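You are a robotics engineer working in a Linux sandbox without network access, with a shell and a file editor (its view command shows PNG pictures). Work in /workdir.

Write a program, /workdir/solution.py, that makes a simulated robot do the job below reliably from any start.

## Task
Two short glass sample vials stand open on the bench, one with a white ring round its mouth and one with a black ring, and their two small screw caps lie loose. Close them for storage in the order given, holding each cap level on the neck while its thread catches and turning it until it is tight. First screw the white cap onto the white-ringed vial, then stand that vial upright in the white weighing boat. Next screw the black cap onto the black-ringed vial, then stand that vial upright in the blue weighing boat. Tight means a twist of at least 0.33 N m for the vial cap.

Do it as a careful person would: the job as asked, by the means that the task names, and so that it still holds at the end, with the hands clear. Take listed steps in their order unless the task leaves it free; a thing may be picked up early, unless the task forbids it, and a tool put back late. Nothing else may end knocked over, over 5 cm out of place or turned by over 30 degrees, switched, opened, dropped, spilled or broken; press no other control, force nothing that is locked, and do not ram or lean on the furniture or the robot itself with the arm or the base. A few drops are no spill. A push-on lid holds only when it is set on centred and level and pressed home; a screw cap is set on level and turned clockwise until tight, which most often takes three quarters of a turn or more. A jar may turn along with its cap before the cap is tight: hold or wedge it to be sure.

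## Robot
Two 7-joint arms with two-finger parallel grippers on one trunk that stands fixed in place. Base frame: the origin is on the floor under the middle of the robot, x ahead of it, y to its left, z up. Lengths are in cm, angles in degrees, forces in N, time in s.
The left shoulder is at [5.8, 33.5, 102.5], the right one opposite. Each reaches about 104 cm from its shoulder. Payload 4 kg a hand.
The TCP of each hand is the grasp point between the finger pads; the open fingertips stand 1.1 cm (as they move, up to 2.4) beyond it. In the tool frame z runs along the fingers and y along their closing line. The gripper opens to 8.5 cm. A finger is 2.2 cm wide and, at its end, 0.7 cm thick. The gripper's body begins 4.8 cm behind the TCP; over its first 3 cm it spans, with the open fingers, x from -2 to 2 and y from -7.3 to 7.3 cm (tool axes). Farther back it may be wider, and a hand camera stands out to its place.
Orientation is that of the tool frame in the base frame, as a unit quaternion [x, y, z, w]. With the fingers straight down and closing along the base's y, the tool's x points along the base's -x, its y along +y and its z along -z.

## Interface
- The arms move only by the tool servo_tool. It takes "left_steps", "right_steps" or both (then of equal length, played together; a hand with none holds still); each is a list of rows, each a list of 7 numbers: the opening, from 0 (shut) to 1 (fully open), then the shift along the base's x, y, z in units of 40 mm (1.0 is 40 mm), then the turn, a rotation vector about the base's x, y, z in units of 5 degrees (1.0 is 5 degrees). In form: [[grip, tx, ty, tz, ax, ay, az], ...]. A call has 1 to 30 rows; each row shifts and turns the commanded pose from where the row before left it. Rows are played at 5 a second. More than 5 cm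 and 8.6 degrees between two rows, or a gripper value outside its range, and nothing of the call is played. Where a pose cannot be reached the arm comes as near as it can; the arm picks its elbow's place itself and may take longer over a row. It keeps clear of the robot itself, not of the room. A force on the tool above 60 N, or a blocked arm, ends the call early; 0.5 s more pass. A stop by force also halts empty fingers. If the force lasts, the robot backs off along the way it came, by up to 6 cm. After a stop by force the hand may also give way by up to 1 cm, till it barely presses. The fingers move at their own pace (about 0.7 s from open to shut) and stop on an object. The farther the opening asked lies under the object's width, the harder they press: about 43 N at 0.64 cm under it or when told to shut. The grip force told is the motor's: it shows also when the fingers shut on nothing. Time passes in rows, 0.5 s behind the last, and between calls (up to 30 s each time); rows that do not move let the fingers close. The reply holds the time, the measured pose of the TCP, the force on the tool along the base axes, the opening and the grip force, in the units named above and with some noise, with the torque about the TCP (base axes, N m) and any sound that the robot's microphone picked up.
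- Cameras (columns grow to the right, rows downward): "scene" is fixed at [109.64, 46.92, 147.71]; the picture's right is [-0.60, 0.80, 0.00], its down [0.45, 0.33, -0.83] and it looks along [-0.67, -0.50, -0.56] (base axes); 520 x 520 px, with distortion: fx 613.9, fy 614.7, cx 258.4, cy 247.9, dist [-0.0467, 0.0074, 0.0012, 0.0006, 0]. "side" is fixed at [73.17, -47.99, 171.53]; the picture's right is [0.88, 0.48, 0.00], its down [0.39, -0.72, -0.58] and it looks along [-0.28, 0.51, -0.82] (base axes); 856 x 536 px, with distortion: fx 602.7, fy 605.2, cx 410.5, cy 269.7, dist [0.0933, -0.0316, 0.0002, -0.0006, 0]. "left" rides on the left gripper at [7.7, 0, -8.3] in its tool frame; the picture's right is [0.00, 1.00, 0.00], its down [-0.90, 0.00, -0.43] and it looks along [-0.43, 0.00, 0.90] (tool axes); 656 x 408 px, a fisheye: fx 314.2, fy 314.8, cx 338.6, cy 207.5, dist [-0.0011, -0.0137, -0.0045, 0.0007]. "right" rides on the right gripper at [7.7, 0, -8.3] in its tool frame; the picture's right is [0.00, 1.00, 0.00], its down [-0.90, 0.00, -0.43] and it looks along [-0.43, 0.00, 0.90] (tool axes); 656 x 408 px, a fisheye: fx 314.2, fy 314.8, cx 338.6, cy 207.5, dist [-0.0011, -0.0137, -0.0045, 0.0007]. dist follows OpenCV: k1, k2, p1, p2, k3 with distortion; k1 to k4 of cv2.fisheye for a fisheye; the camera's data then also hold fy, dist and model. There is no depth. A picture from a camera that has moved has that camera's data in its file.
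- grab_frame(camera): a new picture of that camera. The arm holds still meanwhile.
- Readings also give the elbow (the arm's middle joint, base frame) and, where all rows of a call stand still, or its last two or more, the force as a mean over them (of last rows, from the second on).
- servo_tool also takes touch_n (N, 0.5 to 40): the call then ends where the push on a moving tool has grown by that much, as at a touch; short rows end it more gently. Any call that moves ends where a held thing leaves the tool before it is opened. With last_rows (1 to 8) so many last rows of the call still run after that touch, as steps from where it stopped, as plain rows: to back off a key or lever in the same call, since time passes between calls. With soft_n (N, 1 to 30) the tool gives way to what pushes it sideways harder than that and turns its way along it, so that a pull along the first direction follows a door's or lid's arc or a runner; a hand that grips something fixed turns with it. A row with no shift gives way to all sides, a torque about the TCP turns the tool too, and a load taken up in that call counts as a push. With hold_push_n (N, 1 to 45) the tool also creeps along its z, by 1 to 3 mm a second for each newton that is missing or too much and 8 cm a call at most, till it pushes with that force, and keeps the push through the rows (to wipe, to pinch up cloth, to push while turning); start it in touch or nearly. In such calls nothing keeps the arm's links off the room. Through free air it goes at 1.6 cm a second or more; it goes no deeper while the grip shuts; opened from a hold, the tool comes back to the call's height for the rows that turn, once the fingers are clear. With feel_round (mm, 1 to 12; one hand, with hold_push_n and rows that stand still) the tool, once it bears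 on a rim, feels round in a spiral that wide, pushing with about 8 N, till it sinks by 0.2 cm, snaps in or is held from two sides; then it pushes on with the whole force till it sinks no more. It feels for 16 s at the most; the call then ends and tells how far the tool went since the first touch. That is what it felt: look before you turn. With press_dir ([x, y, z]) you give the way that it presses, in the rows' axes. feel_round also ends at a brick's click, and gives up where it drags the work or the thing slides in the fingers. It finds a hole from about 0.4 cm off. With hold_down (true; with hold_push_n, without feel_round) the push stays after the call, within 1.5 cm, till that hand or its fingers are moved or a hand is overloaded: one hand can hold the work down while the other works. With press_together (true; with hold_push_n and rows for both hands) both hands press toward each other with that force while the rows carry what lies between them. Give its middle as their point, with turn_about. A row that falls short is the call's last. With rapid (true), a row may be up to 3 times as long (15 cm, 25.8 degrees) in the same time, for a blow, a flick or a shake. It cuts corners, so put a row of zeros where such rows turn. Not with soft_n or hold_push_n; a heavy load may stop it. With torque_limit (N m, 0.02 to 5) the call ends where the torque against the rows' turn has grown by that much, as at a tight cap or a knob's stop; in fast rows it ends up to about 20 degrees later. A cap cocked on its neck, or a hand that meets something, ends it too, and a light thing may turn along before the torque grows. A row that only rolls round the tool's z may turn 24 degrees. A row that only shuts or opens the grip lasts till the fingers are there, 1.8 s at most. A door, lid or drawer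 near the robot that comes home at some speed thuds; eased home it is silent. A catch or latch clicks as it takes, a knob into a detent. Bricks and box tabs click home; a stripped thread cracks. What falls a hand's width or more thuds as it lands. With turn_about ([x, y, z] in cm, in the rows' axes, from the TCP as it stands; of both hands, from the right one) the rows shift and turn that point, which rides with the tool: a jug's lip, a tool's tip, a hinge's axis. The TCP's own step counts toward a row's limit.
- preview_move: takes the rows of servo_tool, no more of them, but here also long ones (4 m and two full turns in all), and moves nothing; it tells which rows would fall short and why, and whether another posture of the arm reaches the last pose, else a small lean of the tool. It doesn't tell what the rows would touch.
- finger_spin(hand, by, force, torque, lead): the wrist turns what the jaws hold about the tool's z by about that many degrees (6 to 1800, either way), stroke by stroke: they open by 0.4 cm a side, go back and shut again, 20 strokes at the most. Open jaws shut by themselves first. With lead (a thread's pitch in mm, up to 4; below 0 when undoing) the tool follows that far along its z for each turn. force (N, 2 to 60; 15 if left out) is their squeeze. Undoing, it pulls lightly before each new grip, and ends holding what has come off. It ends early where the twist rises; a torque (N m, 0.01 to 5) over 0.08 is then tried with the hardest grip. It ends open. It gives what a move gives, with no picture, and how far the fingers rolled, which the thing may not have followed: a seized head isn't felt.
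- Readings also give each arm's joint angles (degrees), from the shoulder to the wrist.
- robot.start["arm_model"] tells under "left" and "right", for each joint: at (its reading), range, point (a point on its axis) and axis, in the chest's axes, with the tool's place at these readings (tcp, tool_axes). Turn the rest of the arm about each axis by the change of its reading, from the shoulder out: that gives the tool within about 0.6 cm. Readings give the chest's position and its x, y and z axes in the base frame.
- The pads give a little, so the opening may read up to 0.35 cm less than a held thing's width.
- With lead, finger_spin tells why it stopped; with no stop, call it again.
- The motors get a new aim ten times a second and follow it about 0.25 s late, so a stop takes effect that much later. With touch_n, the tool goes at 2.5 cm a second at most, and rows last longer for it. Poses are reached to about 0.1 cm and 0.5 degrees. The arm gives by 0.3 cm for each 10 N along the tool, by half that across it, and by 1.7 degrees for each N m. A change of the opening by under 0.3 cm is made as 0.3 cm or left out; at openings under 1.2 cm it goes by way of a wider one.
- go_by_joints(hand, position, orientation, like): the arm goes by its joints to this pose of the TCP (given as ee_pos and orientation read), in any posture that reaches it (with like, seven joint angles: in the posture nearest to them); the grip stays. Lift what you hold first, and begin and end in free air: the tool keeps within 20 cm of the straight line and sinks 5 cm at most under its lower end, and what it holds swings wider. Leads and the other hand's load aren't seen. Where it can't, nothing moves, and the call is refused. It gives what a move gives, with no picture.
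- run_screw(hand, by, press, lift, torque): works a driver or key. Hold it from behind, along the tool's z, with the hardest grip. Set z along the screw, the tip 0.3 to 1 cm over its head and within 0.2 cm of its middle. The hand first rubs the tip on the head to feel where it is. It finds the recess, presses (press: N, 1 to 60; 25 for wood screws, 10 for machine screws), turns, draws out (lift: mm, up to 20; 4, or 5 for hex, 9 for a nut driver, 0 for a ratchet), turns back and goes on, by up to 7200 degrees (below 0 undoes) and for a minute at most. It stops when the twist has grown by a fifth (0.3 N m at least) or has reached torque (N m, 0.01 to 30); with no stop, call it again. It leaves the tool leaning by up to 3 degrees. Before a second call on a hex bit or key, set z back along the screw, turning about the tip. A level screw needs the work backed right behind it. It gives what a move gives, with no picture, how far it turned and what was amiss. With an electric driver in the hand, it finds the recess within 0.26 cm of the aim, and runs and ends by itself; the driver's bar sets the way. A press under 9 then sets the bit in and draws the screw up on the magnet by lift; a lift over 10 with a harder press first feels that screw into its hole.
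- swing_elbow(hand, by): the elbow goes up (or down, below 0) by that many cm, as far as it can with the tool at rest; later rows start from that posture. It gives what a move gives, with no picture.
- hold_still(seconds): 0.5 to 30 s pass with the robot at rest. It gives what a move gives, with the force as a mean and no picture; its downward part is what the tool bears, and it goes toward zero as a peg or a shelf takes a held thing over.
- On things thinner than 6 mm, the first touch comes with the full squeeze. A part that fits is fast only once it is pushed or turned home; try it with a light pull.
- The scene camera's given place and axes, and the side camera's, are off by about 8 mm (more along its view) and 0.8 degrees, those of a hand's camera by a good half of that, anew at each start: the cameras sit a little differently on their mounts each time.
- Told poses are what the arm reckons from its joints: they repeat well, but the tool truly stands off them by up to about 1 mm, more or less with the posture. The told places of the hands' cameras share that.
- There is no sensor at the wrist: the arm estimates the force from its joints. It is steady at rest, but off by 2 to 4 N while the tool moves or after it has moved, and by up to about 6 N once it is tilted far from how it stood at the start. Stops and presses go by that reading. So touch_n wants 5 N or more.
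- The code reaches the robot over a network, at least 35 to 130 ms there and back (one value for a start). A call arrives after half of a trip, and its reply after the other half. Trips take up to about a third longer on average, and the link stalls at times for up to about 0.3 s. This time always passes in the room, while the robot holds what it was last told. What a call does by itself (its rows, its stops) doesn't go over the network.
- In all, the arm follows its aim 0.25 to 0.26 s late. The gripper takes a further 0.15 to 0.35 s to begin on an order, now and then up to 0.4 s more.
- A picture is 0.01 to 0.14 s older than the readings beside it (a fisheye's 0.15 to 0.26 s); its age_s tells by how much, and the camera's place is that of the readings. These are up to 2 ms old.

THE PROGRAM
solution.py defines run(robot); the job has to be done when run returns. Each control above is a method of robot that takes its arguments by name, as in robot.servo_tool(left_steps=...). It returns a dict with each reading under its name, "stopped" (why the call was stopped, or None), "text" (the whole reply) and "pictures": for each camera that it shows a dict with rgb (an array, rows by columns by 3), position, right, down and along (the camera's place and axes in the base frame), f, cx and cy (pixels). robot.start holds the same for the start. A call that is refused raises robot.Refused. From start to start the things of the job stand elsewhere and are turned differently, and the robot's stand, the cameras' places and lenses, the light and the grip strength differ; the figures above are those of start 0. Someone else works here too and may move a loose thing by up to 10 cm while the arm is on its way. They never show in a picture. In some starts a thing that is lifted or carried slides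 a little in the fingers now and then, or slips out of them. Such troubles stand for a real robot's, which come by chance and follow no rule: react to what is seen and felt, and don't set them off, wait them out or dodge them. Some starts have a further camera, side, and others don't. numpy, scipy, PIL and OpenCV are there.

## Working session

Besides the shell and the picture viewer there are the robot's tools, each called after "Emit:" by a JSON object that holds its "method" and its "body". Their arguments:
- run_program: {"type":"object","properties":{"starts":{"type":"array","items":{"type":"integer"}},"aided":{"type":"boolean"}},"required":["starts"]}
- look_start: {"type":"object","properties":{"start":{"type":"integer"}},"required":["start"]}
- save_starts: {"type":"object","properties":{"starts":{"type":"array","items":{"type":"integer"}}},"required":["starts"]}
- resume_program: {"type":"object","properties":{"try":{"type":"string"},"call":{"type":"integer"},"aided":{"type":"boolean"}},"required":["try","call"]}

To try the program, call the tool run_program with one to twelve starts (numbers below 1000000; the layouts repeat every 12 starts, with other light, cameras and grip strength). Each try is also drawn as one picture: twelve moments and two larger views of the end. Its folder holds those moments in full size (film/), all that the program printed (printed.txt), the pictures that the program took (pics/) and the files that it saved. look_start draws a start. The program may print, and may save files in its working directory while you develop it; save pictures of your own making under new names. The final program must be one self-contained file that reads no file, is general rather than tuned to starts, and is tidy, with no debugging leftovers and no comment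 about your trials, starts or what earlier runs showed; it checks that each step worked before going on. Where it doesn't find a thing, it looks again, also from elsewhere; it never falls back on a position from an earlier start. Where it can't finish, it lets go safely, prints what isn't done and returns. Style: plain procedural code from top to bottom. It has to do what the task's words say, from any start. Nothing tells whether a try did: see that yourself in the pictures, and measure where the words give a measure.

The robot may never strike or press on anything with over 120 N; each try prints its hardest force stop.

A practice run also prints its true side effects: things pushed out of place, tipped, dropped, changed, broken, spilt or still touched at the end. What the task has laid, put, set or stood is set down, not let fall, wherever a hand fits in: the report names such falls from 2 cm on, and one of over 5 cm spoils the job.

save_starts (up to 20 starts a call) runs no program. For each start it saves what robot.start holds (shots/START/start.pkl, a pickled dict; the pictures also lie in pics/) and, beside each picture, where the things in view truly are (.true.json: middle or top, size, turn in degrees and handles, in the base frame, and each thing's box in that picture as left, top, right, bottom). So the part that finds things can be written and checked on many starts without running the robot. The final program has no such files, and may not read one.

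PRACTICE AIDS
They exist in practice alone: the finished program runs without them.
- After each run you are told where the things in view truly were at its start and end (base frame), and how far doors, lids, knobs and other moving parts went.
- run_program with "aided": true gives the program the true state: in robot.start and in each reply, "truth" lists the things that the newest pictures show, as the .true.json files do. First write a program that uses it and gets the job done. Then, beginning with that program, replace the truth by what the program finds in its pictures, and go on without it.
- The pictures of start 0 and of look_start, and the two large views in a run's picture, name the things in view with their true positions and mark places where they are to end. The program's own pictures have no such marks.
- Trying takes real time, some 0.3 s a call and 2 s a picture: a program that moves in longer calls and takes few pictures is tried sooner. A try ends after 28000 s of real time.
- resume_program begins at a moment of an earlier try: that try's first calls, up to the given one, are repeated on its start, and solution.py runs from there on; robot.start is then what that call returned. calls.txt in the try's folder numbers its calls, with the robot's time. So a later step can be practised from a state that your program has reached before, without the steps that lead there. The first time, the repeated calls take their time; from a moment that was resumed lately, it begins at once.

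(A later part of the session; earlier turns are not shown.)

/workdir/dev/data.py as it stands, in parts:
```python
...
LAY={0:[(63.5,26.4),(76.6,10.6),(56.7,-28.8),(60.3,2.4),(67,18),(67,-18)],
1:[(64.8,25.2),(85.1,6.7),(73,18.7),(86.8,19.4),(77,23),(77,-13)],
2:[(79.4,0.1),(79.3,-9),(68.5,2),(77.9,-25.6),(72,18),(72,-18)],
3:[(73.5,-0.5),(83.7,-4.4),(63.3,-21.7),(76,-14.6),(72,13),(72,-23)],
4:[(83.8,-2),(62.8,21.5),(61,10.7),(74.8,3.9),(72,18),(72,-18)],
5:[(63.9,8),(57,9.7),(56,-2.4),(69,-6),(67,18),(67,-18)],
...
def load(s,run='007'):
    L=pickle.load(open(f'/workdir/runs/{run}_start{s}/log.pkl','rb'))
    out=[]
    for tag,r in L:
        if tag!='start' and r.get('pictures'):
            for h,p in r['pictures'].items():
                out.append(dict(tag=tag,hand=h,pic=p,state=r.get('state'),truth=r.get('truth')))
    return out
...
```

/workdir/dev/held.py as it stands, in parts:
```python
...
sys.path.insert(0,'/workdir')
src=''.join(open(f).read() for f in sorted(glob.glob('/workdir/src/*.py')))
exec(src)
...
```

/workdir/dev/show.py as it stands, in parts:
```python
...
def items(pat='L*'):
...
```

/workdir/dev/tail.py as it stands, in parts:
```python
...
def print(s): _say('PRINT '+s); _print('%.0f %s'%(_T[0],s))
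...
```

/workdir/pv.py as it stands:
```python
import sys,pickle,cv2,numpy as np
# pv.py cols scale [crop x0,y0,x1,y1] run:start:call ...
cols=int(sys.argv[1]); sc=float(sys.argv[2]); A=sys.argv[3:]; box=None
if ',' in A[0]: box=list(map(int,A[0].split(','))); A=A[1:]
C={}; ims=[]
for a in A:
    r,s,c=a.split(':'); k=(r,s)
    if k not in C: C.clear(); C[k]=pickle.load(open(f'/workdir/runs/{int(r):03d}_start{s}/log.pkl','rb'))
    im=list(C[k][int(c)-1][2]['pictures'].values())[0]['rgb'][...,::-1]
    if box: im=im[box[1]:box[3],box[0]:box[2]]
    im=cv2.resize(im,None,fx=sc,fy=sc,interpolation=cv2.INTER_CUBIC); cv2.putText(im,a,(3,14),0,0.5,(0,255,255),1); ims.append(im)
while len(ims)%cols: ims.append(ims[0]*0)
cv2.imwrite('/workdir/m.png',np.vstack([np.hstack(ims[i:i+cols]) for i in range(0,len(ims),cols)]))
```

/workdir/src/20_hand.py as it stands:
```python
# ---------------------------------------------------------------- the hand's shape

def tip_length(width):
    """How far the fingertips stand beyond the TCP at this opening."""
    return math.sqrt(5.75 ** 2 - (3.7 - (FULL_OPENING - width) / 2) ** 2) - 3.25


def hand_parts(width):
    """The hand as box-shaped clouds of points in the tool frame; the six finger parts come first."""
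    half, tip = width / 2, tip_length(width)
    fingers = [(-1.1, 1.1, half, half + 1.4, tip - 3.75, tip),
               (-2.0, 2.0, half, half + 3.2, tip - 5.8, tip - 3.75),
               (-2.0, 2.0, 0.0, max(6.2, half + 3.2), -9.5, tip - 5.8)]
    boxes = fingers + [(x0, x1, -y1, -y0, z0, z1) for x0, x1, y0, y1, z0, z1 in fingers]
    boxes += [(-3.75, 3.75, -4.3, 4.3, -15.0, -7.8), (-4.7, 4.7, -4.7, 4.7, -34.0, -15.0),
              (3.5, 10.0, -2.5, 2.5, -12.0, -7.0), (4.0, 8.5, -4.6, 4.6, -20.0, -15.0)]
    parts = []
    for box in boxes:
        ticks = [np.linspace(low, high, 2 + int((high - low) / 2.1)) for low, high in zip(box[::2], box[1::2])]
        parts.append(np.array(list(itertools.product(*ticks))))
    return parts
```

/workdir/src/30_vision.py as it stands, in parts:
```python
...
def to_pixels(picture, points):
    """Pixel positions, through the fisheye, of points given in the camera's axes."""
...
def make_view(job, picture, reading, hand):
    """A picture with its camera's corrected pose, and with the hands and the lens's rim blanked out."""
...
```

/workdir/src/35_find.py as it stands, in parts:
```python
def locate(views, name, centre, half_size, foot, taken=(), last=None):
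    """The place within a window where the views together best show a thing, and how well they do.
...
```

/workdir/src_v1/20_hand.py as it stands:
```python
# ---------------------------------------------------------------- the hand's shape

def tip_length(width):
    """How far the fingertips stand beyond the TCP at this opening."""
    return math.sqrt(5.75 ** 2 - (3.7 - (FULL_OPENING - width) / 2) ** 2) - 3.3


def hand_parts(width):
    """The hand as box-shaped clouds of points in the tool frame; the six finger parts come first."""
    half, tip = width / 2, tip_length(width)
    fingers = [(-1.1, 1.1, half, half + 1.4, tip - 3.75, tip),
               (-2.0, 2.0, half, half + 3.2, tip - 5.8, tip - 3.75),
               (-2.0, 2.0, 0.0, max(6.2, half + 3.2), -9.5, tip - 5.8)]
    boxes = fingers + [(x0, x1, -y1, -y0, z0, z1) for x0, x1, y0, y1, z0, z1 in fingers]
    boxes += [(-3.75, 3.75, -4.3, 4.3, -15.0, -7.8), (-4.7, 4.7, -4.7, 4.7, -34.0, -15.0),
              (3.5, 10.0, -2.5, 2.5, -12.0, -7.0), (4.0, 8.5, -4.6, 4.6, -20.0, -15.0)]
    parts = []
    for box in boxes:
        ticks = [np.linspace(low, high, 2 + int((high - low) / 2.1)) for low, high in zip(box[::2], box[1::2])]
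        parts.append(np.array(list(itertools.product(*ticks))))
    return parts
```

Emit:
{"method": "run_program", "body": {"starts": [36,37,38,39,40,41,42,43,44,45,46,47], "aided": true}}

```text
start 36: the program ran to its end; ended at 586 s after 349 calls; force stops 0; side effects: none; picture: runs/011_start36/film.png
truly, at the start (base frame, cm): vial middle [63.5, 26.4, 89.0], turned -28.0 degrees; weighing boat middle [76.6, 10.6, 87.0], turned -144.0 degrees; vial middle [56.7, -28.8, 89.0], turned -7.0 degrees; weighing boat middle [60.3, 2.4, 87.0], turned -30.0 degrees; vial cap middle [67.0, 18.0, 86.6], turned -90.0 degrees; vial cap middle [67.0, -18.0, 86.6], turned -90.0 degrees
truly, at the end (base frame, cm): vial middle [76.6, 10.6, 89.4], turned -40.0 degrees; weighing boat middle [76.5, 10.6, 87.0], turned -144.0 degrees; vial middle [60.5, 2.5, 89.4], turned 21.0 degrees; weighing boat middle [60.3, 2.4, 87.0], turned -30.0 degrees; vial cap middle [85.0, 50.0, 95.3], turned -90.0 degrees; tall vial middle [85.0, 50.0, 90.8], turned -90.0 degrees; stirring rod middle [83.0, -30.0, 86.3], turned -88.0 degrees; teaspoon middle [84.0, 28.0, 86.7], turned -86.0 degrees; vial cap middle [60.5, 2.5, 92.1], turned -41.0 degrees; vial cap middle [76.6, 10.6, 92.1], turned 78.0 degrees
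truly, parts that move: balance tare button slides from 0 (shut) to 2 (open) mm: -0 at the start, -0 to -0 on the way, -0 at the end; pellet press power button slides from 0 (shut) to 2 (open) mm: -0 at the start, -0 to -0 on the way, -0 at the end; pellet press release button slides from 0 (shut) to 2 (open) mm: -0 at the start, -0 to -0 on the way, -0 at the end; pellet press start button slides from 0 (shut) to 2 (open) mm: -0 at the start, -0 to -0 on the way, -0 at the end; pellet press guard door turns from 0 (shut) to 115 (open) degrees: 0 at the start, 0 to 0 on the way, 0 at the end; mixer cup slides from 0 (shut) to 3 (open) mm: -0 at the start, -0 to -0 on the way, -0 at the end; balance right door slides from 0 (shut) to 150 (open) mm: 0 at the start, 0 to 0 on the way, 0 at the end; top bench unit drawer slides from 0 (shut) to 475 (open) mm: 0 at the start, 0 to 0 on the way, 0 at the end
313 Setback: the black cap does not sit on the neck.
586 Both vials are closed tight and stand in their boats.

start 37: the program ran to its end; ended at 684 s after 412 calls; force stops 0; side effects: none; picture: runs/011_start37/film.png
truly, at the start (base frame, cm): vial middle [64.8, 25.2, 89.0], turned -164.0 degrees; weighing boat middle [85.1, 6.7, 87.0], turned 97.0 degrees; vial middle [73.0, 18.7, 89.0], turned 123.0 degrees; weighing boat middle [86.8, 19.4, 87.0], turned 163.0 degrees
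truly, at the end (base frame, cm): vial middle [85.1, 6.8, 89.4], turned 166.0 degrees; weighing boat middle [85.1, 6.7, 87.0], turned 97.0 degrees; vial middle [87.0, 19.3, 89.4], turned 113.0 degrees; weighing boat middle [86.8, 19.4, 87.0], turned 163.0 degrees
truly, parts that move: pellet press power button slides from 0 (shut) to 2 (open) mm: -0 at the start, -0 to -0 on the way, -0 at the end; mixer cup slides from 0 (shut) to 3 (open) mm: -0 at the start, -0 to -0 on the way, -0 at the end; balance tare button slides from 0 (shut) to 2 (open) mm: -0 at the start, -0 to -0 on the way, -0 at the end; pellet press release button slides from 0 (shut) to 2 (open) mm: -0 at the start, -0 to -0 on the way, -0 at the end; pellet press guard door turns from 0 (shut) to 115 (open) degrees: 0 at the start, 0 to 0 on the way, 0 at the end; pellet press start button slides from 0 (shut) to 2 (open) mm: -0 at the start, -0 to -0 on the way, -0 at the end; pellet press ram slides from 0 (shut) to 10 (open) mm: -0 at the start, -0 to -0 on the way, -0 at the end
684 Both vials are closed tight and stand in their boats.

start 38: the program ran to its end; ended at 679 s after 419 calls; force stops 0; side effects: none; picture: runs/011_start38/film.png
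truly, at the start (base frame, cm): vial middle [79.4, 0.1, 89.0], turned 163.0 degrees; weighing boat middle [79.3, -9.0, 87.0], turned -34.0 degrees; vial middle [68.5, 2.0, 89.0], turned 127.0 degrees; weighing boat middle [77.9, -25.6, 87.0], turned 142.0 degrees
truly, at the end (base frame, cm): vial middle [79.3, -8.9, 89.4], turned 151.0 degrees; weighing boat middle [79.3, -9.0, 87.0], turned -34.0 degrees; vial middle [78.2, -25.7, 89.4], turned 84.0 degrees; weighing boat middle [77.9, -25.6, 87.0], turned 142.0 degrees; vial cap middle [78.2, -25.7, 92.1], turned -53.0 degrees; vial cap middle [90.0, 50.0, 95.3], turned -90.0 degrees
truly, parts that move: balance tare button slides from 0 (shut) to 2 (open) mm: -0 at the start, -0 to -0 on the way, -0 at the end; pellet press power button slides from 0 (shut) to 2 (open) mm: -0 at the start, -0 to -0 on the way, -0 at the end; pellet press release button slides from 0 (shut) to 2 (open) mm: -0 at the start, -0 to -0 on the way, -0 at the end; pellet press start button slides from 0 (shut) to 2 (open) mm: -0 at the start, -0 to -0 on the way, -0 at the end; pellet press guard door turns from 0 (shut) to 115 (open) degrees: 0 at the start, 0 to 0 on the way, 0 at the end; mixer cup slides from 0 (shut) to 3 (open) mm: -0 at the start, -0 to -0 on the way, -0 at the end; balance right door slides from 0 (shut) to 150 (open) mm: 0 at the start, 0 to 0 on the way, 0 at the end; pellet press ram slides from 0 (shut) to 10 (open) mm: -0 at the start, -0 to -0 on the way, -0 at the end
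679 Both vials are closed tight and stand in their boats.

start 39: the program ran to its end; ended at 826 s after 481 calls; force stops 0; side effects: none; picture: runs/011_start39/film.png
truly, at the start (base frame, cm): vial middle [73.5, -0.5, 89.0], turned 101.0 degrees; weighing boat middle [83.7, -4.4, 87.0], turned 164.0 degrees; vial middle [63.3, -21.7, 89.0], turned -59.0 degrees; weighing boat middle [76.0, -14.6, 87.0], turned -176.0 degrees; vial cap middle [72.0, 13.0, 86.6], turned -90.0 degrees
truly, at the end (base frame, cm): vial middle [83.7, -4.4, 89.4], turned 90.0 degrees; weighing boat middle [83.7, -4.5, 87.0], turned 165.0 degrees; vial middle [76.1, -14.6, 89.4], turned -59.0 degrees; weighing boat middle [76.0, -14.6, 87.0], turned -176.0 degrees; vial cap middle [76.1, -14.6, 92.1], turned -23.0 degrees; vial cap middle [90.0, 45.0, 95.3], turned -90.0 degrees; tall vial middle [90.0, 45.0, 90.8], turned -90.0 degrees
truly, parts that move: pellet press power button slides from 0 (shut) to 2 (open) mm: -0 at the start, -0 to -0 on the way, -0 at the end; balance tare button slides from 0 (shut) to 2 (open) mm: -0 at the start, -0 to -0 on the way, -0 at the end; pellet press release button slides from 0 (shut) to 2 (open) mm: -0 at the start, -0 to -0 on the way, -0 at the end; mixer cup slides from 0 (shut) to 3 (open) mm: -0 at the start, -0 to -0 on the way, -0 at the end; pellet press start button slides from 0 (shut) to 2 (open) mm: -0 at the start, -0 to -0 on the way, -0 at the end; pellet press guard door turns from 0 (shut) to 115 (open) degrees: 0 at the start, 0 to 0 on the way, 0 at the end; balance right door slides from 0 (shut) to 150 (open) mm: 0 at the start, 0 to 0 on the way, 0 at the end; pellet press ram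 slides from 0 (shut) to 10 (open) mm: -0 at the start, -0 to -0 on the way, -0 at the end
396 Setback: the white closed cannot be found.
444 Setback: the white closed cannot be found.
494 Setback: the white closed cannot be found.
826 Both vials are closed tight and stand in their boats.

start 40: the program ran to its end; ended at 552 s after 304 calls; force stops 0; side effects: none; picture: runs/011_start40/film.png
truly, at the start (base frame, cm): vial middle [83.8, -2.0, 89.0], turned -50.0 degrees; weighing boat middle [62.8, 21.5, 87.0], turned 25.0 degrees; vial middle [61.0, 10.7, 89.0], turned 64.0 degrees; weighing boat middle [74.8, 3.9, 87.0], turned -66.0 degrees; vial cap middle [72.0, 18.0, 86.6], turned -90.0 degrees
truly, at the end (base frame, cm): vial middle [62.8, 21.7, 89.4], turned -28.0 degrees; weighing boat middle [62.7, 21.5, 87.0], turned 25.0 degrees; vial middle [61.0, 10.7, 89.0], turned 64.0 degrees; weighing boat middle [74.8, 3.9, 87.0], turned -66.0 degrees; vial cap middle [62.8, 21.7, 92.1], turned -48.0 degrees; vial cap middle [72.0, -18.0, 86.6], turned -90.0 degrees; vial cap middle [90.0, 50.0, 95.3], turned -90.0 degrees
truly, parts that move: balance tare button slides from 0 (shut) to 2 (open) mm: -0 at the start, -0 to -0 on the way, -0 at the end; pellet press power button slides from 0 (shut) to 2 (open) mm: -0 at the start, -0 to -0 on the way, -0 at the end; pellet press release button slides from 0 (shut) to 2 (open) mm: -0 at the start, -0 to -0 on the way, -0 at the end; pellet press start button slides from 0 (shut) to 2 (open) mm: -0 at the start, -0 to -0 on the way, -0 at the end; pellet press guard door turns from 0 (shut) to 115 (open) degrees: 0 at the start, 0 to 0 on the way, 0 at the end; mixer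 cup slides from 0 (shut) to 3 (open) mm: -0 at the start, -0 to -0 on the way, -0 at the end; balance left door slides from 0 (shut) to 150 (open) mm: 0 at the start, 0 to 0 on the way, 0 at the end; pellet press ram slides from 0 (shut) to 10 (open) mm: -0 at the start, -0 to -0 on the way, -0 at the end
401 Setback: the white closed cannot be found.
451 Setback: the white closed cannot be found.
501 Setback: the white closed cannot be found.
552 Setback: the white closed cannot be found.
552 Not done: the white-ringed vial does not stand in the white boat.
552 Not done: the black-ringed vial is not closed and does not stand in the blue boat.

start 41: the program ran to its end; ended at 562 s after 341 calls; force stops 0; side effects: none; picture: runs/011_start41/film.png
truly, at the start (base frame, cm): vial middle [63.9, 8.0, 89.0], turned 126.0 degrees; weighing boat middle [57.0, 9.7, 87.0], turned -94.0 degrees; vial middle [56.0, -2.4, 89.0], turned 121.0 degrees; weighing boat middle [69.0, -6.0, 87.0], turned 116.0 degrees; vial cap middle [67.0, -18.0, 86.6], turned -90.0 degrees; vial cap middle [67.0, 18.0, 86.6], turned -90.0 degrees
truly, at the end (base frame, cm): vial middle [57.5, 9.1, 89.4], turned 126.0 degrees; weighing boat middle [57.4, 9.1, 87.0], turned -92.0 degrees; vial middle [69.1, -6.0, 89.4], turned 88.0 degrees; weighing boat middle [69.1, -6.0, 87.0], turned 116.0 degrees; vial cap middle [57.5, 9.1, 92.1], turned 130.0 degrees; vial cap middle [85.0, 50.0, 95.3], turned -90.0 degrees; tall vial middle [85.0, 50.0, 90.8], turned -90.0 degrees; stirring rod middle [83.0, -30.0, 86.3], turned -88.0 degrees; teaspoon middle [84.0, 28.0, 86.7], turned -86.0 degrees; vial cap middle [69.1, -6.0, 92.1], turned -23.0 degrees
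truly, parts that move: balance tare button slides from 0 (shut) to 2 (open) mm: -0 at the start, -0 to -0 on the way, -0 at the end; pellet press power button slides from 0 (shut) to 2 (open) mm: -0 at the start, -0 to -0 on the way, -0 at the end; pellet press release button slides from 0 (shut) to 2 (open) mm: -0 at the start, -0 to -0 on the way, -0 at the end; pellet press start button slides from 0 (shut) to 2 (open) mm: -0 at the start, -0 to -0 on the way, -0 at the end; pellet press guard door turns from 0 (shut) to 115 (open) degrees: 0 at the start, 0 to 0 on the way, 0 at the end; mixer cup slides from 0 (shut) to 3 (open) mm: -0 at the start, -0 to -0 on the way, -0 at the end; balance right door slides from 0 (shut) to 150 (open) mm: 0 at the start, 0 to 0 on the way, 0 at the end
562 Both vials are closed tight and stand in their boats.

start 42: the program ran to its end; ended at 695 s after 415 calls; force stops 0; side effects: none; picture: runs/011_start42/film.png
truly, at the start (base frame, cm): vial middle [76.8, 9.5, 89.0], turned -50.0 degrees; weighing boat middle [74.0, -1.6, 87.0], turned 129.0 degrees; vial middle [59.7, -14.9, 89.0], turned -53.0 degrees; weighing boat middle [62.4, -6.7, 87.0], turned -115.0 degrees; vial cap middle [72.0, 13.0, 86.6], turned -90.0 degrees
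truly, at the end (base frame, cm): vial middle [74.1, -1.6, 89.4], turned -79.0 degrees; weighing boat middle [74.0, -1.6, 87.0], turned 129.0 degrees; vial middle [62.5, -6.8, 89.4], turned -52.0 degrees; weighing boat middle [62.4, -6.7, 87.0], turned -115.0 degrees; vial cap middle [62.5, -6.8, 92.1], turned 10.0 degrees; vial cap middle [90.0, 45.0, 95.3], turned -90.0 degrees; tall vial middle [90.0, 45.0, 90.8], turned -90.0 degrees
truly, parts that move: pellet press power button slides from 0 (shut) to 2 (open) mm: -0 at the start, -0 to -0 on the way, -0 at the end; balance tare button slides from 0 (shut) to 2 (open) mm: -0 at the start, -0 to -0 on the way, -0 at the end; pellet press release button slides from 0 (shut) to 2 (open) mm: -0 at the start, -0 to -0 on the way, -0 at the end; mixer cup slides from 0 (shut) to 3 (open) mm: -0 at the start, -0 to -0 on the way, -0 at the end; pellet press start button slides from 0 (shut) to 2 (open) mm: -0 at the start, -0 to -0 on the way, -0 at the end; pellet press guard door turns from 0 (shut) to 115 (open) degrees: 0 at the start, 0 to 0 on the way, 0 at the end; balance right door slides from 0 (shut) to 150 (open) mm: 0 at the start, 0 to 0 on the way, 0 at the end
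695 Both vials are closed tight and stand in their boats.

start 43: the program ran to its end; ended at 637 s after 382 calls; force stops 0; side effects: none; picture: runs/011_start43/film.png
truly, at the start (base frame, cm): vial middle [80.5, 17.1, 89.0], turned 14.0 degrees; weighing boat middle [77.7, -3.0, 87.0], turned -137.0 degrees; vial middle [65.1, -7.3, 89.0], turned 165.0 degrees; weighing boat middle [79.7, -17.2, 87.0], turned -130.0 degrees
truly, at the end (base frame, cm): vial middle [77.9, -3.1, 89.4], turned 0.0 degrees; weighing boat middle [77.7, -3.0, 87.0], turned -137.0 degrees; vial middle [80.1, -17.2, 89.4], turned 148.0 degrees; weighing boat middle [79.7, -17.2, 87.0], turned -130.0 degrees; vial cap middle [90.0, 45.0, 95.3], turned -90.0 degrees; vial cap middle [80.1, -17.2, 92.1], turned -30.0 degrees; tall vial middle [90.0, 45.0, 90.8], turned -90.0 degrees
truly, parts that move: pellet press power button slides from 0 (shut) to 2 (open) mm: -0 at the start, -0 to -0 on the way, -0 at the end; balance tare button slides from 0 (shut) to 2 (open) mm: -0 at the start, -0 to -0 on the way, -0 at the end; pellet press release button slides from 0 (shut) to 2 (open) mm: -0 at the start, -0 to -0 on the way, -0 at the end; mixer cup slides from 0 (shut) to 3 (open) mm: -0 at the start, -0 to -0 on the way, -0 at the end; pellet press start button slides from 0 (shut) to 2 (open) mm: -0 at the start, -0 to -0 on the way, -0 at the end; pellet press guard door turns from 0 (shut) to 115 (open) degrees: 0 at the start, 0 to 0 on the way, 0 at the end; balance right door slides from 0 (shut) to 150 (open) mm: 0 at the start, 0 to 0 on the way, 0 at the end; balance left door slides from 0 (shut) to 150 (open) mm: 0 at the start, 0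 to 0 on the way, 0 at the end
637 Both vials are closed tight and stand in their boats.

start 44: the program ran to its end; ended at 478 s after 304 calls; force stops 0; side effects: none; picture: runs/011_start44/film.png
truly, at the start (base frame, cm): vial middle [69.5, 22.2, 89.0], turned 3.0 degrees; weighing boat middle [63.7, 6.8, 87.0], turned 128.0 degrees; vial middle [67.9, -28.4, 89.0], turned 150.0 degrees; weighing boat middle [67.9, -8.2, 87.0], turned 74.0 degrees; vial cap middle [67.0, 18.0, 86.6], turned -90.0 degrees
truly, at the end (base frame, cm): vial middle [63.9, 6.8, 89.4], turned -11.0 degrees; weighing boat middle [63.7, 6.8, 87.0], turned 128.0 degrees; vial middle [68.0, -8.2, 89.4], turned 165.0 degrees; weighing boat middle [67.9, -8.2, 87.0], turned 74.0 degrees; vial cap middle [85.0, 50.0, 95.3], turned -90.0 degrees; tall vial middle [85.0, 50.0, 90.8], turned -90.0 degrees; vial cap middle [63.9, 6.8, 92.1], turned -5.0 degrees; vial cap middle [68.0, -8.2, 92.1], turned -14.0 degrees; stirring rod middle [83.0, -30.0, 86.3], turned -88.0 degrees; teaspoon middle [84.0, 28.0, 86.7], turned -86.0 degrees
truly, parts that move: pellet press power button slides from 0 (shut) to 2 (open) mm: -0 at the start, -0 to -0 on the way, -0 at the end; balance tare button slides from 0 (shut) to 2 (open) mm: -0 at the start, -0 to -0 on the way, -0 at the end; pellet press release button slides from 0 (shut) to 2 (open) mm: -0 at the start, -0 to -0 on the way, -0 at the end; pellet press start button slides from 0 (shut) to 2 (open) mm: -0 at the start, -0 to -0 on the way, -0 at the end; pellet press guard door turns from 0 (shut) to 115 (open) degrees: 0 at the start, 0 to 0 on the way, 0 at the end; mixer cup slides from 0 (shut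) to 3 (open) mm: -0 at the start, -0 to -0 on the way, -0 at the end; balance right door slides from 0 (shut) to 150 (open) mm: 0 at the start, 0 to 0 on the way, 0 at the end; pellet press ram slides from 0 (shut) to 10 (open) mm: -0 at the start, -0 to -0 on the way, -0 at the end
478 Both vials are closed tight and stand in their boats.

start 45: the program ran to its end; ended at 700 s after 427 calls; force stops 0; side effects: none; picture: runs/011_start45/film.png
truly, at the start (base frame, cm): vial middle [74.1, 2.1, 89.0], turned -60.0 degrees; weighing boat middle [84.6, 5.8, 87.0], turned 153.0 degrees; vial middle [79.3, -15.4, 89.0], turned -122.0 degrees; weighing boat middle [62.9, -5.1, 87.0], turned -179.0 degrees; vial cap middle [72.0, 23.0, 86.6], turned -90.0 degrees
truly, at the end (base frame, cm): vial middle [84.7, 5.8, 89.4], turned -66.0 degrees; weighing boat middle [84.6, 5.8, 87.0], turned 154.0 degrees; vial middle [62.7, -5.1, 89.4], turned -130.0 degrees; weighing boat middle [62.9, -5.1, 87.0], turned -179.0 degrees; vial cap middle [62.7, -5.1, 92.1], turned -31.0 degrees; vial cap middle [90.0, 55.0, 95.3], turned -90.0 degrees
truly, parts that move: balance tare button slides from 0 (shut) to 2 (open) mm: -0 at the start, -0 to -0 on the way, -0 at the end; pellet press power button slides from 0 (shut) to 2 (open) mm: -0 at the start, -0 to -0 on the way, -0 at the end; pellet press release button slides from 0 (shut) to 2 (open) mm: -0 at the start, -0 to -0 on the way, -0 at the end; pellet press start button slides from 0 (shut) to 2 (open) mm: -0 at the start, -0 to -0 on the way, -0 at the end; mixer cup slides from 0 (shut) to 3 (open) mm: -0 at the start, -0 to -0 on the way, -0 at the end; pellet press guard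 door turns from 0 (shut) to 115 (open) degrees: 0 at the start, 0 to 0 on the way, 0 at the end; balance right door slides from 0 (shut) to 150 (open) mm: 0 at the start, 0 to 0 on the way, 0 at the end; pellet press ram slides from 0 (shut) to 10 (open) mm: -0 at the start, -0 to -0 on the way, -0 at the end
700 Both vials are closed tight and stand in their boats.

start 46: the program ran to its end; ended at 399 s after 236 calls; force stops 0; side effects: none; picture: runs/011_start46/film.png
truly, at the start (base frame, cm): vial middle [55.7, 28.0, 89.0], turned 134.0 degrees; weighing boat middle [70.6, 7.6, 87.0], turned 96.0 degrees; vial middle [65.9, -23.8, 89.0], turned -84.0 degrees; weighing boat middle [73.5, -1.8, 87.0], turned -179.0 degrees; vial cap middle [67.0, -18.0, 86.6], turned -90.0 degrees; vial cap middle [67.0, 18.0, 86.6], turned -90.0 degrees
truly, at the end (base frame, cm): vial middle [70.7, 7.4, 89.4], turned 109.0 degrees; weighing boat middle [70.6, 7.6, 87.0], turned 96.0 degrees; vial middle [65.9, -23.8, 89.0], turned -84.0 degrees; weighing boat middle [73.5, -1.8, 87.0], turned -179.0 degrees; vial cap middle [67.0, -18.0, 86.6], turned -90.0 degrees; vial cap middle [85.0, 50.0, 95.3], turned -90.0 degrees; tall vial middle [85.0, 50.0, 90.8], turned -90.0 degrees; stirring rod middle [83.0, -30.0, 86.3], turned -88.0 degrees; vial cap middle [70.7, 7.4, 92.1], turned 69.0 degrees; teaspoon middle [84.0, 28.0, 86.7], turned -86.0 degrees
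truly, parts that move: balance tare button slides from 0 (shut) to 2 (open) mm: -0 at the start, -0 to -0 on the way, -0 at the end; pellet press power button slides from 0 (shut) to 2 (open) mm: -0 at the start, -0 to -0 on the way, -0 at the end; pellet press release button slides from 0 (shut) to 2 (open) mm: -0 at the start, -0 to -0 on the way, -0 at the end; pellet press start button slides from 0 (shut) to 2 (open) mm: -0 at the start, -0 to -0 on the way, -0 at the end; pellet press guard door turns from 0 (shut) to 115 (open) degrees: 0 at the start, 0 to 0 on the way, 0 at the end; mixer cup slides from 0 (shut) to 3 (open) mm: -0 at the start, -0 to -0 on the way, -0 at the end; balance right door slides from 0 (shut) to 150 (open) mm: 0 at the start, 0 to 0 on the way, 0 at the end; balance left door slides from 0 (shut) to 150 (open) mm: 0 at the start, 0 to 0 on the way, 0 at the end
288 Setback: the white closed cannot be found.
319 Setback: the white closed has been moved.
365 Setback: the white closed cannot be found.
396 Setback: the white closed has been moved.
399 Not done: the white-ringed vial does not stand in the white boat.
399 Not done: the black-ringed vial is not closed and does not stand in the blue boat.

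start 47: the program ran to its end; ended at 653 s after 407 calls; force stops 0; side effects: none; picture: runs/011_start47/film.png
truly, at the start (base frame, cm): vial middle [65.5, 37.3, 89.0], turned -88.0 degrees; weighing boat middle [76.4, 6.4, 87.0], turned -163.0 degrees; vial middle [63.5, -18.0, 89.0], turned 100.0 degrees; weighing boat middle [80.7, 16.4, 87.0], turned 96.0 degrees
truly, at the end (base frame, cm): vial middle [75.6, 6.5, 89.4], turned -134.0 degrees; weighing boat middle [76.4, 6.4, 87.0], turned -163.0 degrees; vial middle [81.0, 16.4, 89.4], turned 120.0 degrees; weighing boat middle [80.8, 16.4, 87.0], turned 96.0 degrees; vial cap middle [81.0, 16.4, 92.1], turned -8.0 degrees; vial cap middle [90.0, 55.0, 95.3], turned -90.0 degrees
truly, parts that move: balance tare button slides from 0 (shut) to 2 (open) mm: -0 at the start, -0 to -0 on the way, -0 at the end; pellet press power button slides from 0 (shut) to 2 (open) mm: -0 at the start, -0 to -0 on the way, -0 at the end; pellet press release button slides from 0 (shut) to 2 (open) mm: -0 at the start, -0 to -0 on the way, -0 at the end; pellet press start button slides from 0 (shut) to 2 (open) mm: -0 at the start, -0 to -0 on the way, -0 at the end; mixer cup slides from 0 (shut) to 3 (open) mm: -0 at the start, -0 to -0 on the way, -0 at the end; pellet press guard door turns from 0 (shut) to 115 (open) degrees: 0 at the start, 0 to 0 on the way, 0 at the end; balance left door slides from 0 (shut) to 150 (open) mm: 0 at the start, 0 to 0 on the way, 0 at the end; stirrer plate heat dial turns from 270 (shut) to 0 (open) degrees: 270 at the start, 270 to 270 on the way, 270 at the end
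261 Setback: the white closed has been moved.
653 Both vials are closed tight and stand in their boats.
```

```bash
cd /workdir && cat dev/mkset.py | head -60; cat dev/show.py; for s in 39 40 46 47; do echo $s; grep -E "locate\(white closed|> survey|PRINT" runs/011_start$s/trace.txt | cut -c1-110 | tail -22 | grep -v survey | awk '{printf "%s %s %s %s %s| ", $1,$(NF-3),$(NF-2),$(NF-1),$NF}'; echo; done
```

```text
# labelled looks and surveys from run logs -> /workdir/set/RUN_START.pkl
import sys,pickle,glob,re,os,numpy as np
sys.path.insert(0,'/workdir/dev')
from data import LAY,NAMES
exec(''.join(open(f'/workdir/src/{f}').read() for f in('10_head.py','20_hand.py','30_vision.py')))
os.makedirs('/workdir/set',exist_ok=True)
for run in sys.argv[1:]:
  for d in sorted(glob.glob(f'/workdir/runs/{int(run):03d}_start*')):
    s=int(d.split('start')[1]); L=pickle.load(open(d+'/log.pkl','rb'))
    T=open(d+'/trace.txt').read().split('\n'); looks=[]; surveys=[]; cur=None; ctx=''
    for i,l in enumerate(T):
        m=re.search(r'> (\w+)\((.*)\)',l)
        if m and m[1]=='survey': surveys.append(dict(shots=[],found={})); cur='survey'
        if m and m[1] in('grasp','seat_cap','carry','set_down'): ctx=m[1]
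        if m and m[1]=='look': cur=m[2].split(',')[1]
        m=re.search(r'#(\d+) pic (\w+)',l)
        if m:
            n,k,r,last=L[int(m[1])-1]
            e=dict(id=f'{int(run)}:{s}:{m[1]}',hand=m[2],pic=r['pictures'][m[2]],reading=last,truth=[{q:o[q] for q in('name','centre','tilt','yaw','size')} for o in r.get('truth',[]) if 'tilt' in o])
            if cur=='survey': surveys[-1]['shots'].append(e)
            else:
                e['name']=cur; e['ctx']=ctx
                mm=re.search(r'locate\([\w ]+,(\[[^\]]*\])',T[i+1]); 
                if mm: e['expected']=np.array(eval(mm[1])); looks.append(e)
    mount={h:fit_mount([e['pic'] for v in surveys[:2] for e in v['shots'] if e['hand']==h]) for h in SIDES}
    pickle.dump(dict(looks=looks,mount=mount),open(f'/workdir/set/L{int(run)}_{s}.pkl','wb'))
    pickle.dump(dict(surveys=surveys,mount=mount),open(f'/workdir/set/S{int(run)}_{s}.pkl','wb'))
    print(s,len(looks),len(surveys),end='; ')
import sys,pickle,glob,numpy as np
exec(''.join(open(f).read() for f in ['/workdir/src/10_head.py','/workdir/src/20_hand.py','/workdir/src/30_vision.py']))
TN={'vial':'vial','closed':'vial','cap':'vial cap','boat':'weighing boat'}
def items(pat='L*'):
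  for f in sorted(glob.glob(f'/workdir/set/{pat}.pkl')):
    D=pickle.load(open(f,'rb'))
    for e in D['looks']:
        n=e['name']; kind=n.split()[1]; h=e['hand']; rd=e['reading']
        c=[o for o in e['truth'] if o['name']==TN[kind] and o['tilt']<8 and o['centre'][2]<89.6]
        if not c: continue
        o=min(c,key=lambda o:np.linalg.norm(o['centre'][:2]-e['expected'])); c=np.array(o['centre'][:2])
        if np.linalg.norm(c-e['expected'])>2: continue
        Rt=Rotation.from_quat(rd[h+'_orientation']); tilt=np.degrees(np.arccos(min(1,-Rt.apply(UP)[2])))
        dist=np.linalg.norm(np.array(rd[h+'_ee_pos'])-o['centre'])
        ctx='held' if rd[h+'_width']<3 else 'side' if tilt>60 else 'top'
        ctx+='+holder' if rd[OTHER[h]+'_width']<3 and ctx=='held' else ''
        if ctx in('side','top'): ctx+=' far' if dist>8.3 else ' mid' if dist>4 else ' near'
        e.update(c=c,ctx=ctx,mount=D['mount'][h],foot=86.0+(o['centre'][2]-89.0 if kind=='closed' else 0))
        yield e
if __name__=='__main__':
  ims=[]; N=int(sys.argv[1]); want=sys.argv[2:]; cnt={}
  for e in items():
    k=e['name']+':'+e['ctx']
    if k not in want or cnt.get(k,0)>=N: continue
    cnt[k]=cnt.get(k,0)+1
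    v=make_view(e['pic'],e['reading'],e['hand'],e['mount'])
    P=lambda p:to_pixels(e['pic'],(np.array(p)-v.origin)@v.axes.T)
    u=P([*e['c'],e['foot']+3.8]).astype(int); r=52
    im=cv2.copyMakeBorder(e['pic']['rgb'][...,::-1],r,r,r,r,0)[u[1]:u[1]+2*r,u[0]:u[0]+2*r]
    im=(255*(im/255.)**0.7).astype(np.uint8); im=cv2.resize(im,None,fx=3,fy=3,interpolation=cv2.INTER_CUBIC)
    for rad,z in ((1.2,5.03),(1.35,0),(1.35,4.0)):
        for a in np.arange(12)*np.pi/6:
            q=(P([e['c'][0]+rad*np.cos(a),e['c'][1]+rad*np.sin(a),e['foot']+z])-u+r+.5)*3
            cv2.circle(im,tuple(q.astype(int).tolist()),1,(0,0,255) if z>5 else (0,255,0),-1)
    cv2.putText(im,e['id'],(3,14),0,0.5,(0,255,255),1); ims.append((want.index(k),im))
  ims=[i for _,i in sorted(ims,key=lambda x:x[0])]
  while len(ims)%6: ims.append(ims[0]*0)
  cv2.imwrite('/workdir/m.png',np.vstack([np.hstack(ims[i:i+6]) for i in range(0,len(ims),6)]))
39
372.0 = ([84.44, -4.29],0.119) [0.5s]| 395.6 = ([84.08, -4.29],0.124) [0.8s]| 395.6 closed cannot be found.| 421.1 = ([84.26, -4.32],0.160) [0.4s]| 444.5 = ([84.17, -4.26],0.150) [0.8s]| 444.5 closed cannot be found.| 470.2 = ([84.26, -4.32],0.153) [0.4s]| 493.5 = ([84.17, -4.32],0.144) [0.9s]| 493.5 closed cannot be found.| 519.7 = ([84.29, -4.29],0.184) [0.5s]| 572.3 = ([84.53, -3.78],0.121) [0.4s]| 596.3 = ([83.9, -4.32],0.193) [0.9s]| 774.7 = ([84.02, -4.35],0.188) [0.5s]| 825.5 = ([84.05, -4.38],0.201) [0.4s]| 825.5 stand in their boats.| 
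40
321.4 = ([64.78, -5.85],0.503) [0.5s]| 330.5 = ([64.84, -5.73],0.564) [0.0s]| 331.9 = ([64.81, -5.67],0.489) [0.0s]| 378.0 = ([62.65, 21.72],0.157) [0.5s]| 401.2 = ([62.65, 21.72],0.120) [0.9s]| 401.2 closed cannot be found.| 427.5 = ([62.59, 21.93],0.147) [0.4s]| 451.2 = ([62.62, 21.93],0.119) [0.9s]| 451.2 closed cannot be found.| 477.5 = ([62.53, 21.6],0.108) [0.4s]| 501.2 = ([62.47, 21.48],0.136) [0.8s]| 501.2 closed cannot be found.| 527.7 = ([62.59, 21.54],0.159) [0.5s]| 551.7 = ([62.44, 21.57],0.123) [0.9s]| 551.7 closed cannot be found.| 551.7 in the white boat.| 551.7 in the blue boat.| 
46
215.0 = ([55.7, 27.78],0.494) [0.4s]| 222.0 = ([55.61, 27.93],0.592) [0.0s]| 223.2 = ([55.58, 27.9],0.474) [0.0s]| 265.1 = ([54.41, -43.56],0.147) [0.4s]| 287.8 = ([70.7, 8.13],0.119) [0.8s]| 287.8 closed cannot be found.| 312.7 = ([54.35, -43.89],0.170) [0.4s]| 319.3 = ([47.3, -46.95],0.278) [0.0s]| 319.3 closed has been moved.| 342.6 = ([54.47, -43.68],0.146) [0.5s]| 365.0 = ([54.47, -43.68],0.146) [0.9s]| 365.0 closed cannot be found.| 390.0 = ([54.38, -43.68],0.160) [0.5s]| 396.1 = ([46.97, -41.97],0.270) [0.0s]| 396.1 closed has been moved.| 399.3 in the white boat.| 399.3 in the blue boat.| 
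47
253.0 = ([65.4, 37.32],0.557) [0.5s]| 259.6 = ([65.34, 37.35],0.525) [0.0s]| 260.8 = ([65.28, 34.95],0.268) [0.0s]| 260.8 closed has been moved.| 283.7 = ([65.4, 37.29],0.550) [0.5s]| 291.3 = ([65.4, 37.38],0.578) [0.0s]| 292.6 = ([65.97, 37.86],0.286) [0.0s]| 336.2 = ([76.02, 7.08],0.134) [0.4s]| 358.6 = ([75.66, 6.3],0.167) [0.9s]| 412.1 = ([75.72, 6.27],0.161) [0.4s]| 574.5 = ([75.69, 6.21],0.154) [0.4s]| 596.4 = ([75.57, 6.3],0.184) [0.8s]| 653.3 = ([75.72, 6.63],0.188) [0.4s]| 653.3 stand in their boats.| 
```

```bash
cd /workdir && python3 dev/mkset.py 10 11 >/dev/null; df -h . | tail -1; cat > dev/inboat.py <<'E'
# crops of the white boat (with the vial in it) from the last survey of some starts
import sys,pickle,glob,numpy as np
exec(''.join(open(f).read() for f in sorted(glob.glob('/workdir/src/*.py'))))
ims=[]
for a in sys.argv[1:]:
    D=pickle.load(open(f'/workdir/set/S{a}.pkl','rb')); job=SimpleNamespace(bench=86.,mount=D['mount'])
    sh=D['surveys'][-1]['shots']; s=int(a.split('_')[1])
    sys.path.insert(0,'/workdir/dev'); from data import LAY
    c=np.array(LAY[s%12][1]); V=[make_view(job,e['pic'],e['reading'],e['hand']) for e in sh]
    V=sorted(V,key=lambda v:np.linalg.norm(v.origin[:2]-c))[:3]
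    for v in V:
        u=to_pixels(v.picture,(np.array([*c,90.])-v.origin)@v.axes.T).astype(int); r=60
        im=cv2.copyMakeBorder(v.picture['rgb'][...,::-1],r,r,r,r,0)[u[1]:u[1]+2*r,u[0]:u[0]+2*r]
        im=cv2.resize(im,None,fx=2.4,fy=2.4,interpolation=cv2.INTER_CUBIC); cv2.putText(im,a,(3,14),0,0.5,(0,255,255),1); ims.append(im)
cv2.imwrite('/workdir/m.png',np.vstack([np.hstack(ims[i:i+6]) for i in range(0,len(ims),6)]))
E
python3 dev/inboat.py 11_39 11_40 11_46 11_47 11_41 11_44
```

```text
/dev/vda        252G  7.0G   75G   9% /
```

View /workdir/m.png

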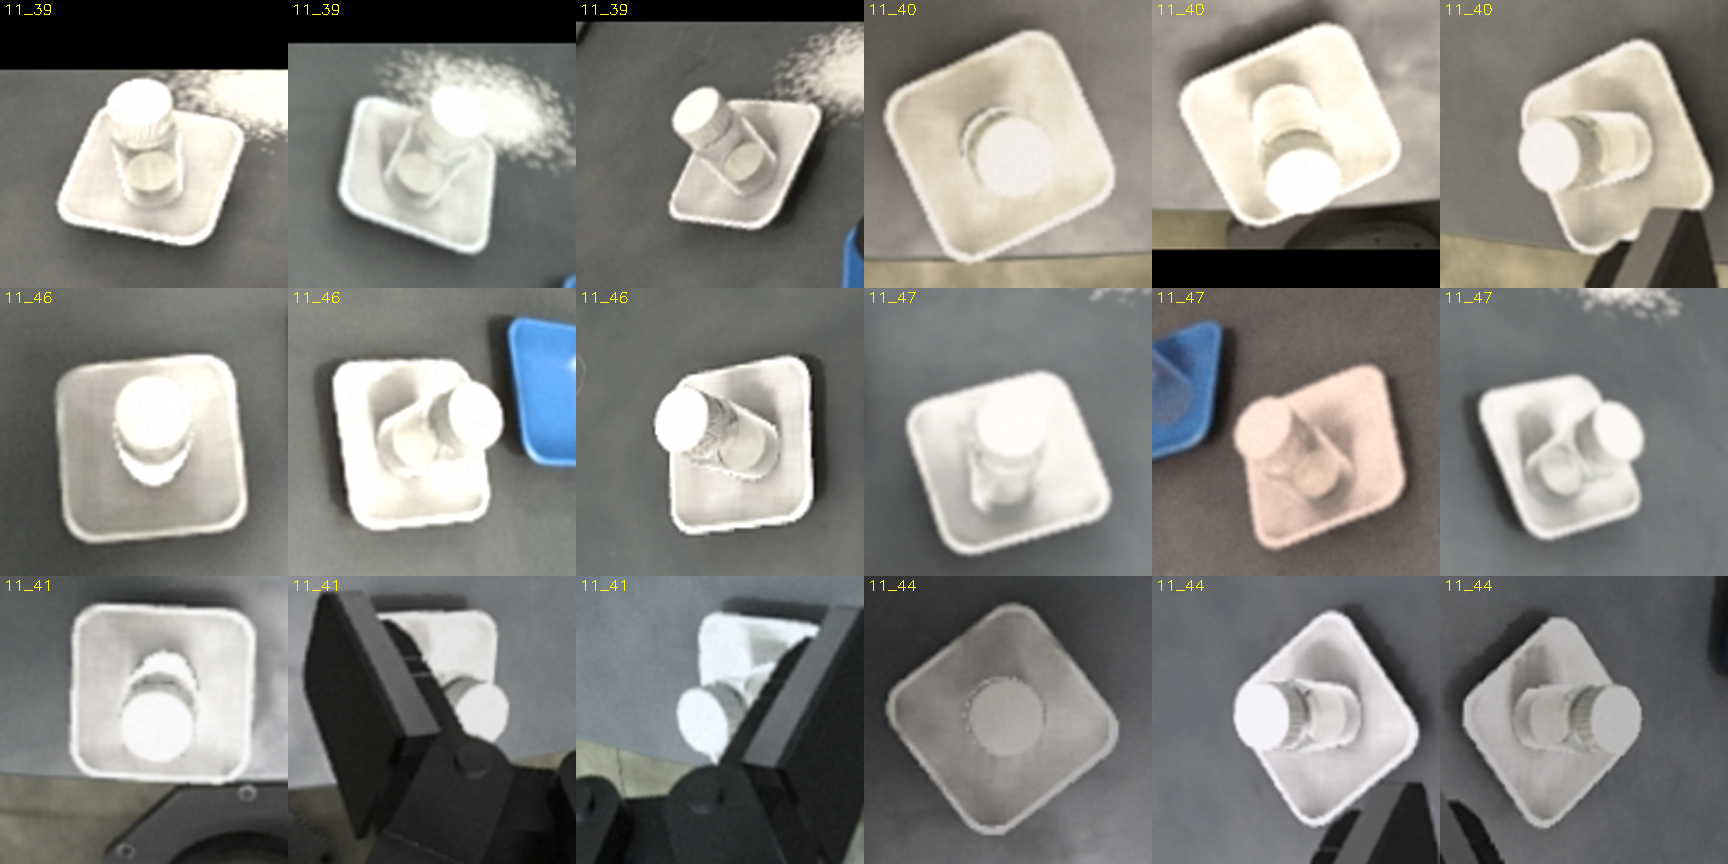

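```bash
cd /workdir && cat > dev/ib2.py <<'E'
import sys,pickle,glob,numpy as np
sys.path.insert(0,'/workdir/dev'); from data import LAY
exec(''.join(open(f).read() for f in sorted(glob.glob('/workdir/src/*.py'))))
res={}
for f in sorted(glob.glob('/workdir/set/S1[01]_*.pkl')+glob.glob('/workdir/set/S9_*.pkl')):
    D=pickle.load(open(f,'rb')); job=SimpleNamespace(bench=86.,mount=D['mount']); s=int(f.split('_')[1][:-4])
    for k in (0,-1):
        sh=D['surveys'][k]['shots'][:6]
        if len(sh)<6: continue
        T=[o for e in sh for o in e['truth']]
        V=[make_view(job,e['pic'],e['reading'],e['hand']) for e in sh]
        for col,bi in (('white',1),('black',3)):
            c=np.array(LAY[s%12][bi]); c=np.array(min((o for o in T if o['name']=='weighing boat'),key=lambda o:np.linalg.norm(o['centre'][:2]-c))['centre'][:2])
            vi=[o for o in T if o['name']=='vial' and np.linalg.norm(o['centre'][:2]-c)<1.5 and o['tilt']<10]
            lab=(col,bool(vi)); row=[]
            for var in range(2 if col=='white' else 1):
                for v in V:
                    v.w0=getattr(v,'w0',v.channels['white']); v.channels['white']=-v.channels['black'] if var else v.w0
                for foot in(86,86.4):
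                    row.append(locate(V,col+' closed',c+[.2,.1],1.2,foot)[1])
            res.setdefault(lab,[]).append((s,row))
for lab,r in res.items():
    a=np.array([x[1] for x in r]); print(lab,len(a))
    for j in range(a.shape[1]):
        o=np.argsort(a[:,j]); o=o[:5] if lab[1] else o[::-1][:5]
        print('  ',j,'med %.2f'%np.median(a[:,j]),' '.join('%d:%.2f'%(r[i][0],a[i,j]) for i in o))
E
python3 dev/ib2.py; grep -n -B1 "locate(white closed,\[" runs/011_start47/trace.txt | grep pic | cut -c1-40
```

```text
('white', False) 42
   0 med 0.07 27:0.17 46:0.13 35:0.11 30:0.10 22:0.10
   1 med 0.06 22:0.11 46:0.10 27:0.10 35:0.10 37:0.10
   2 med 0.07 27:0.16 46:0.12 22:0.12 35:0.11 44:0.10
   3 med 0.06 46:0.11 22:0.11 27:0.11 37:0.10 34:0.10
('black', False) 47
   0 med 0.01 21:0.04 12:0.04 45:0.03 21:0.03 33:0.03
   1 med 0.01 12:0.08 14:0.04 21:0.04 18:0.03 21:0.03
('white', True) 30
   0 med 0.26 46:0.12 39:0.17 15:0.17 35:0.18 42:0.18
   1 med 0.34 33:0.11 46:0.20 40:0.24 39:0.25 25:0.26
   2 med 0.29 46:0.14 42:0.18 35:0.18 15:0.18 39:0.20
   3 med 0.38 33:0.13 46:0.27 45:0.27 25:0.28 13:0.28
('black', True) 25
   0 med 0.27 37:0.13 42:0.15 35:0.21 29:0.22 32:0.22
   1 med 0.34 25:0.15 13:0.22 37:0.23 35:0.28 26:0.29
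280- 259.6    #160 pic left vial[65.5,37
284- 260.8    #162 pic left vial[65.5,37
319- 291.3    #180 pic left vial[65.5,37
323- 292.6    #182 pic left vial[65.5,37
```

```bash
cd /workdir && python3 pv.py 4 1.5 200,130,480,370 11:47:160 11:47:162 11:47:180 11:47:182 && cp m.png m1.png && python3 dev/inboat.py 10_33 10_25 && python3 -c "
import cv2,numpy as np
a=cv2.imread('m1.png');b=cv2.imread('m.png');w=max(a.shape[1],b.shape[1])
cv2.imwrite('m.png',np.vstack([cv2.copyMakeBorder(i,0,0,0,w-i.shape[1],0) for i in(a,b)]))"; grep "bench_height" runs/011_start*/trace.txt | awk '{print $1,$(NF-1)}' | sed 's/runs.011_start//;s/.trace.txt//' | awk '{a[$1]=$2}END{for(k in a)printf "%s%s ",k,a[k]}'
```

```text
40:85.904 41:85.771 36:85.344 42:86.395 37:86.033 43:85.913 38:85.961 44:85.646 39:86.167 45:86.103 46:86.412 47:85.927 
```

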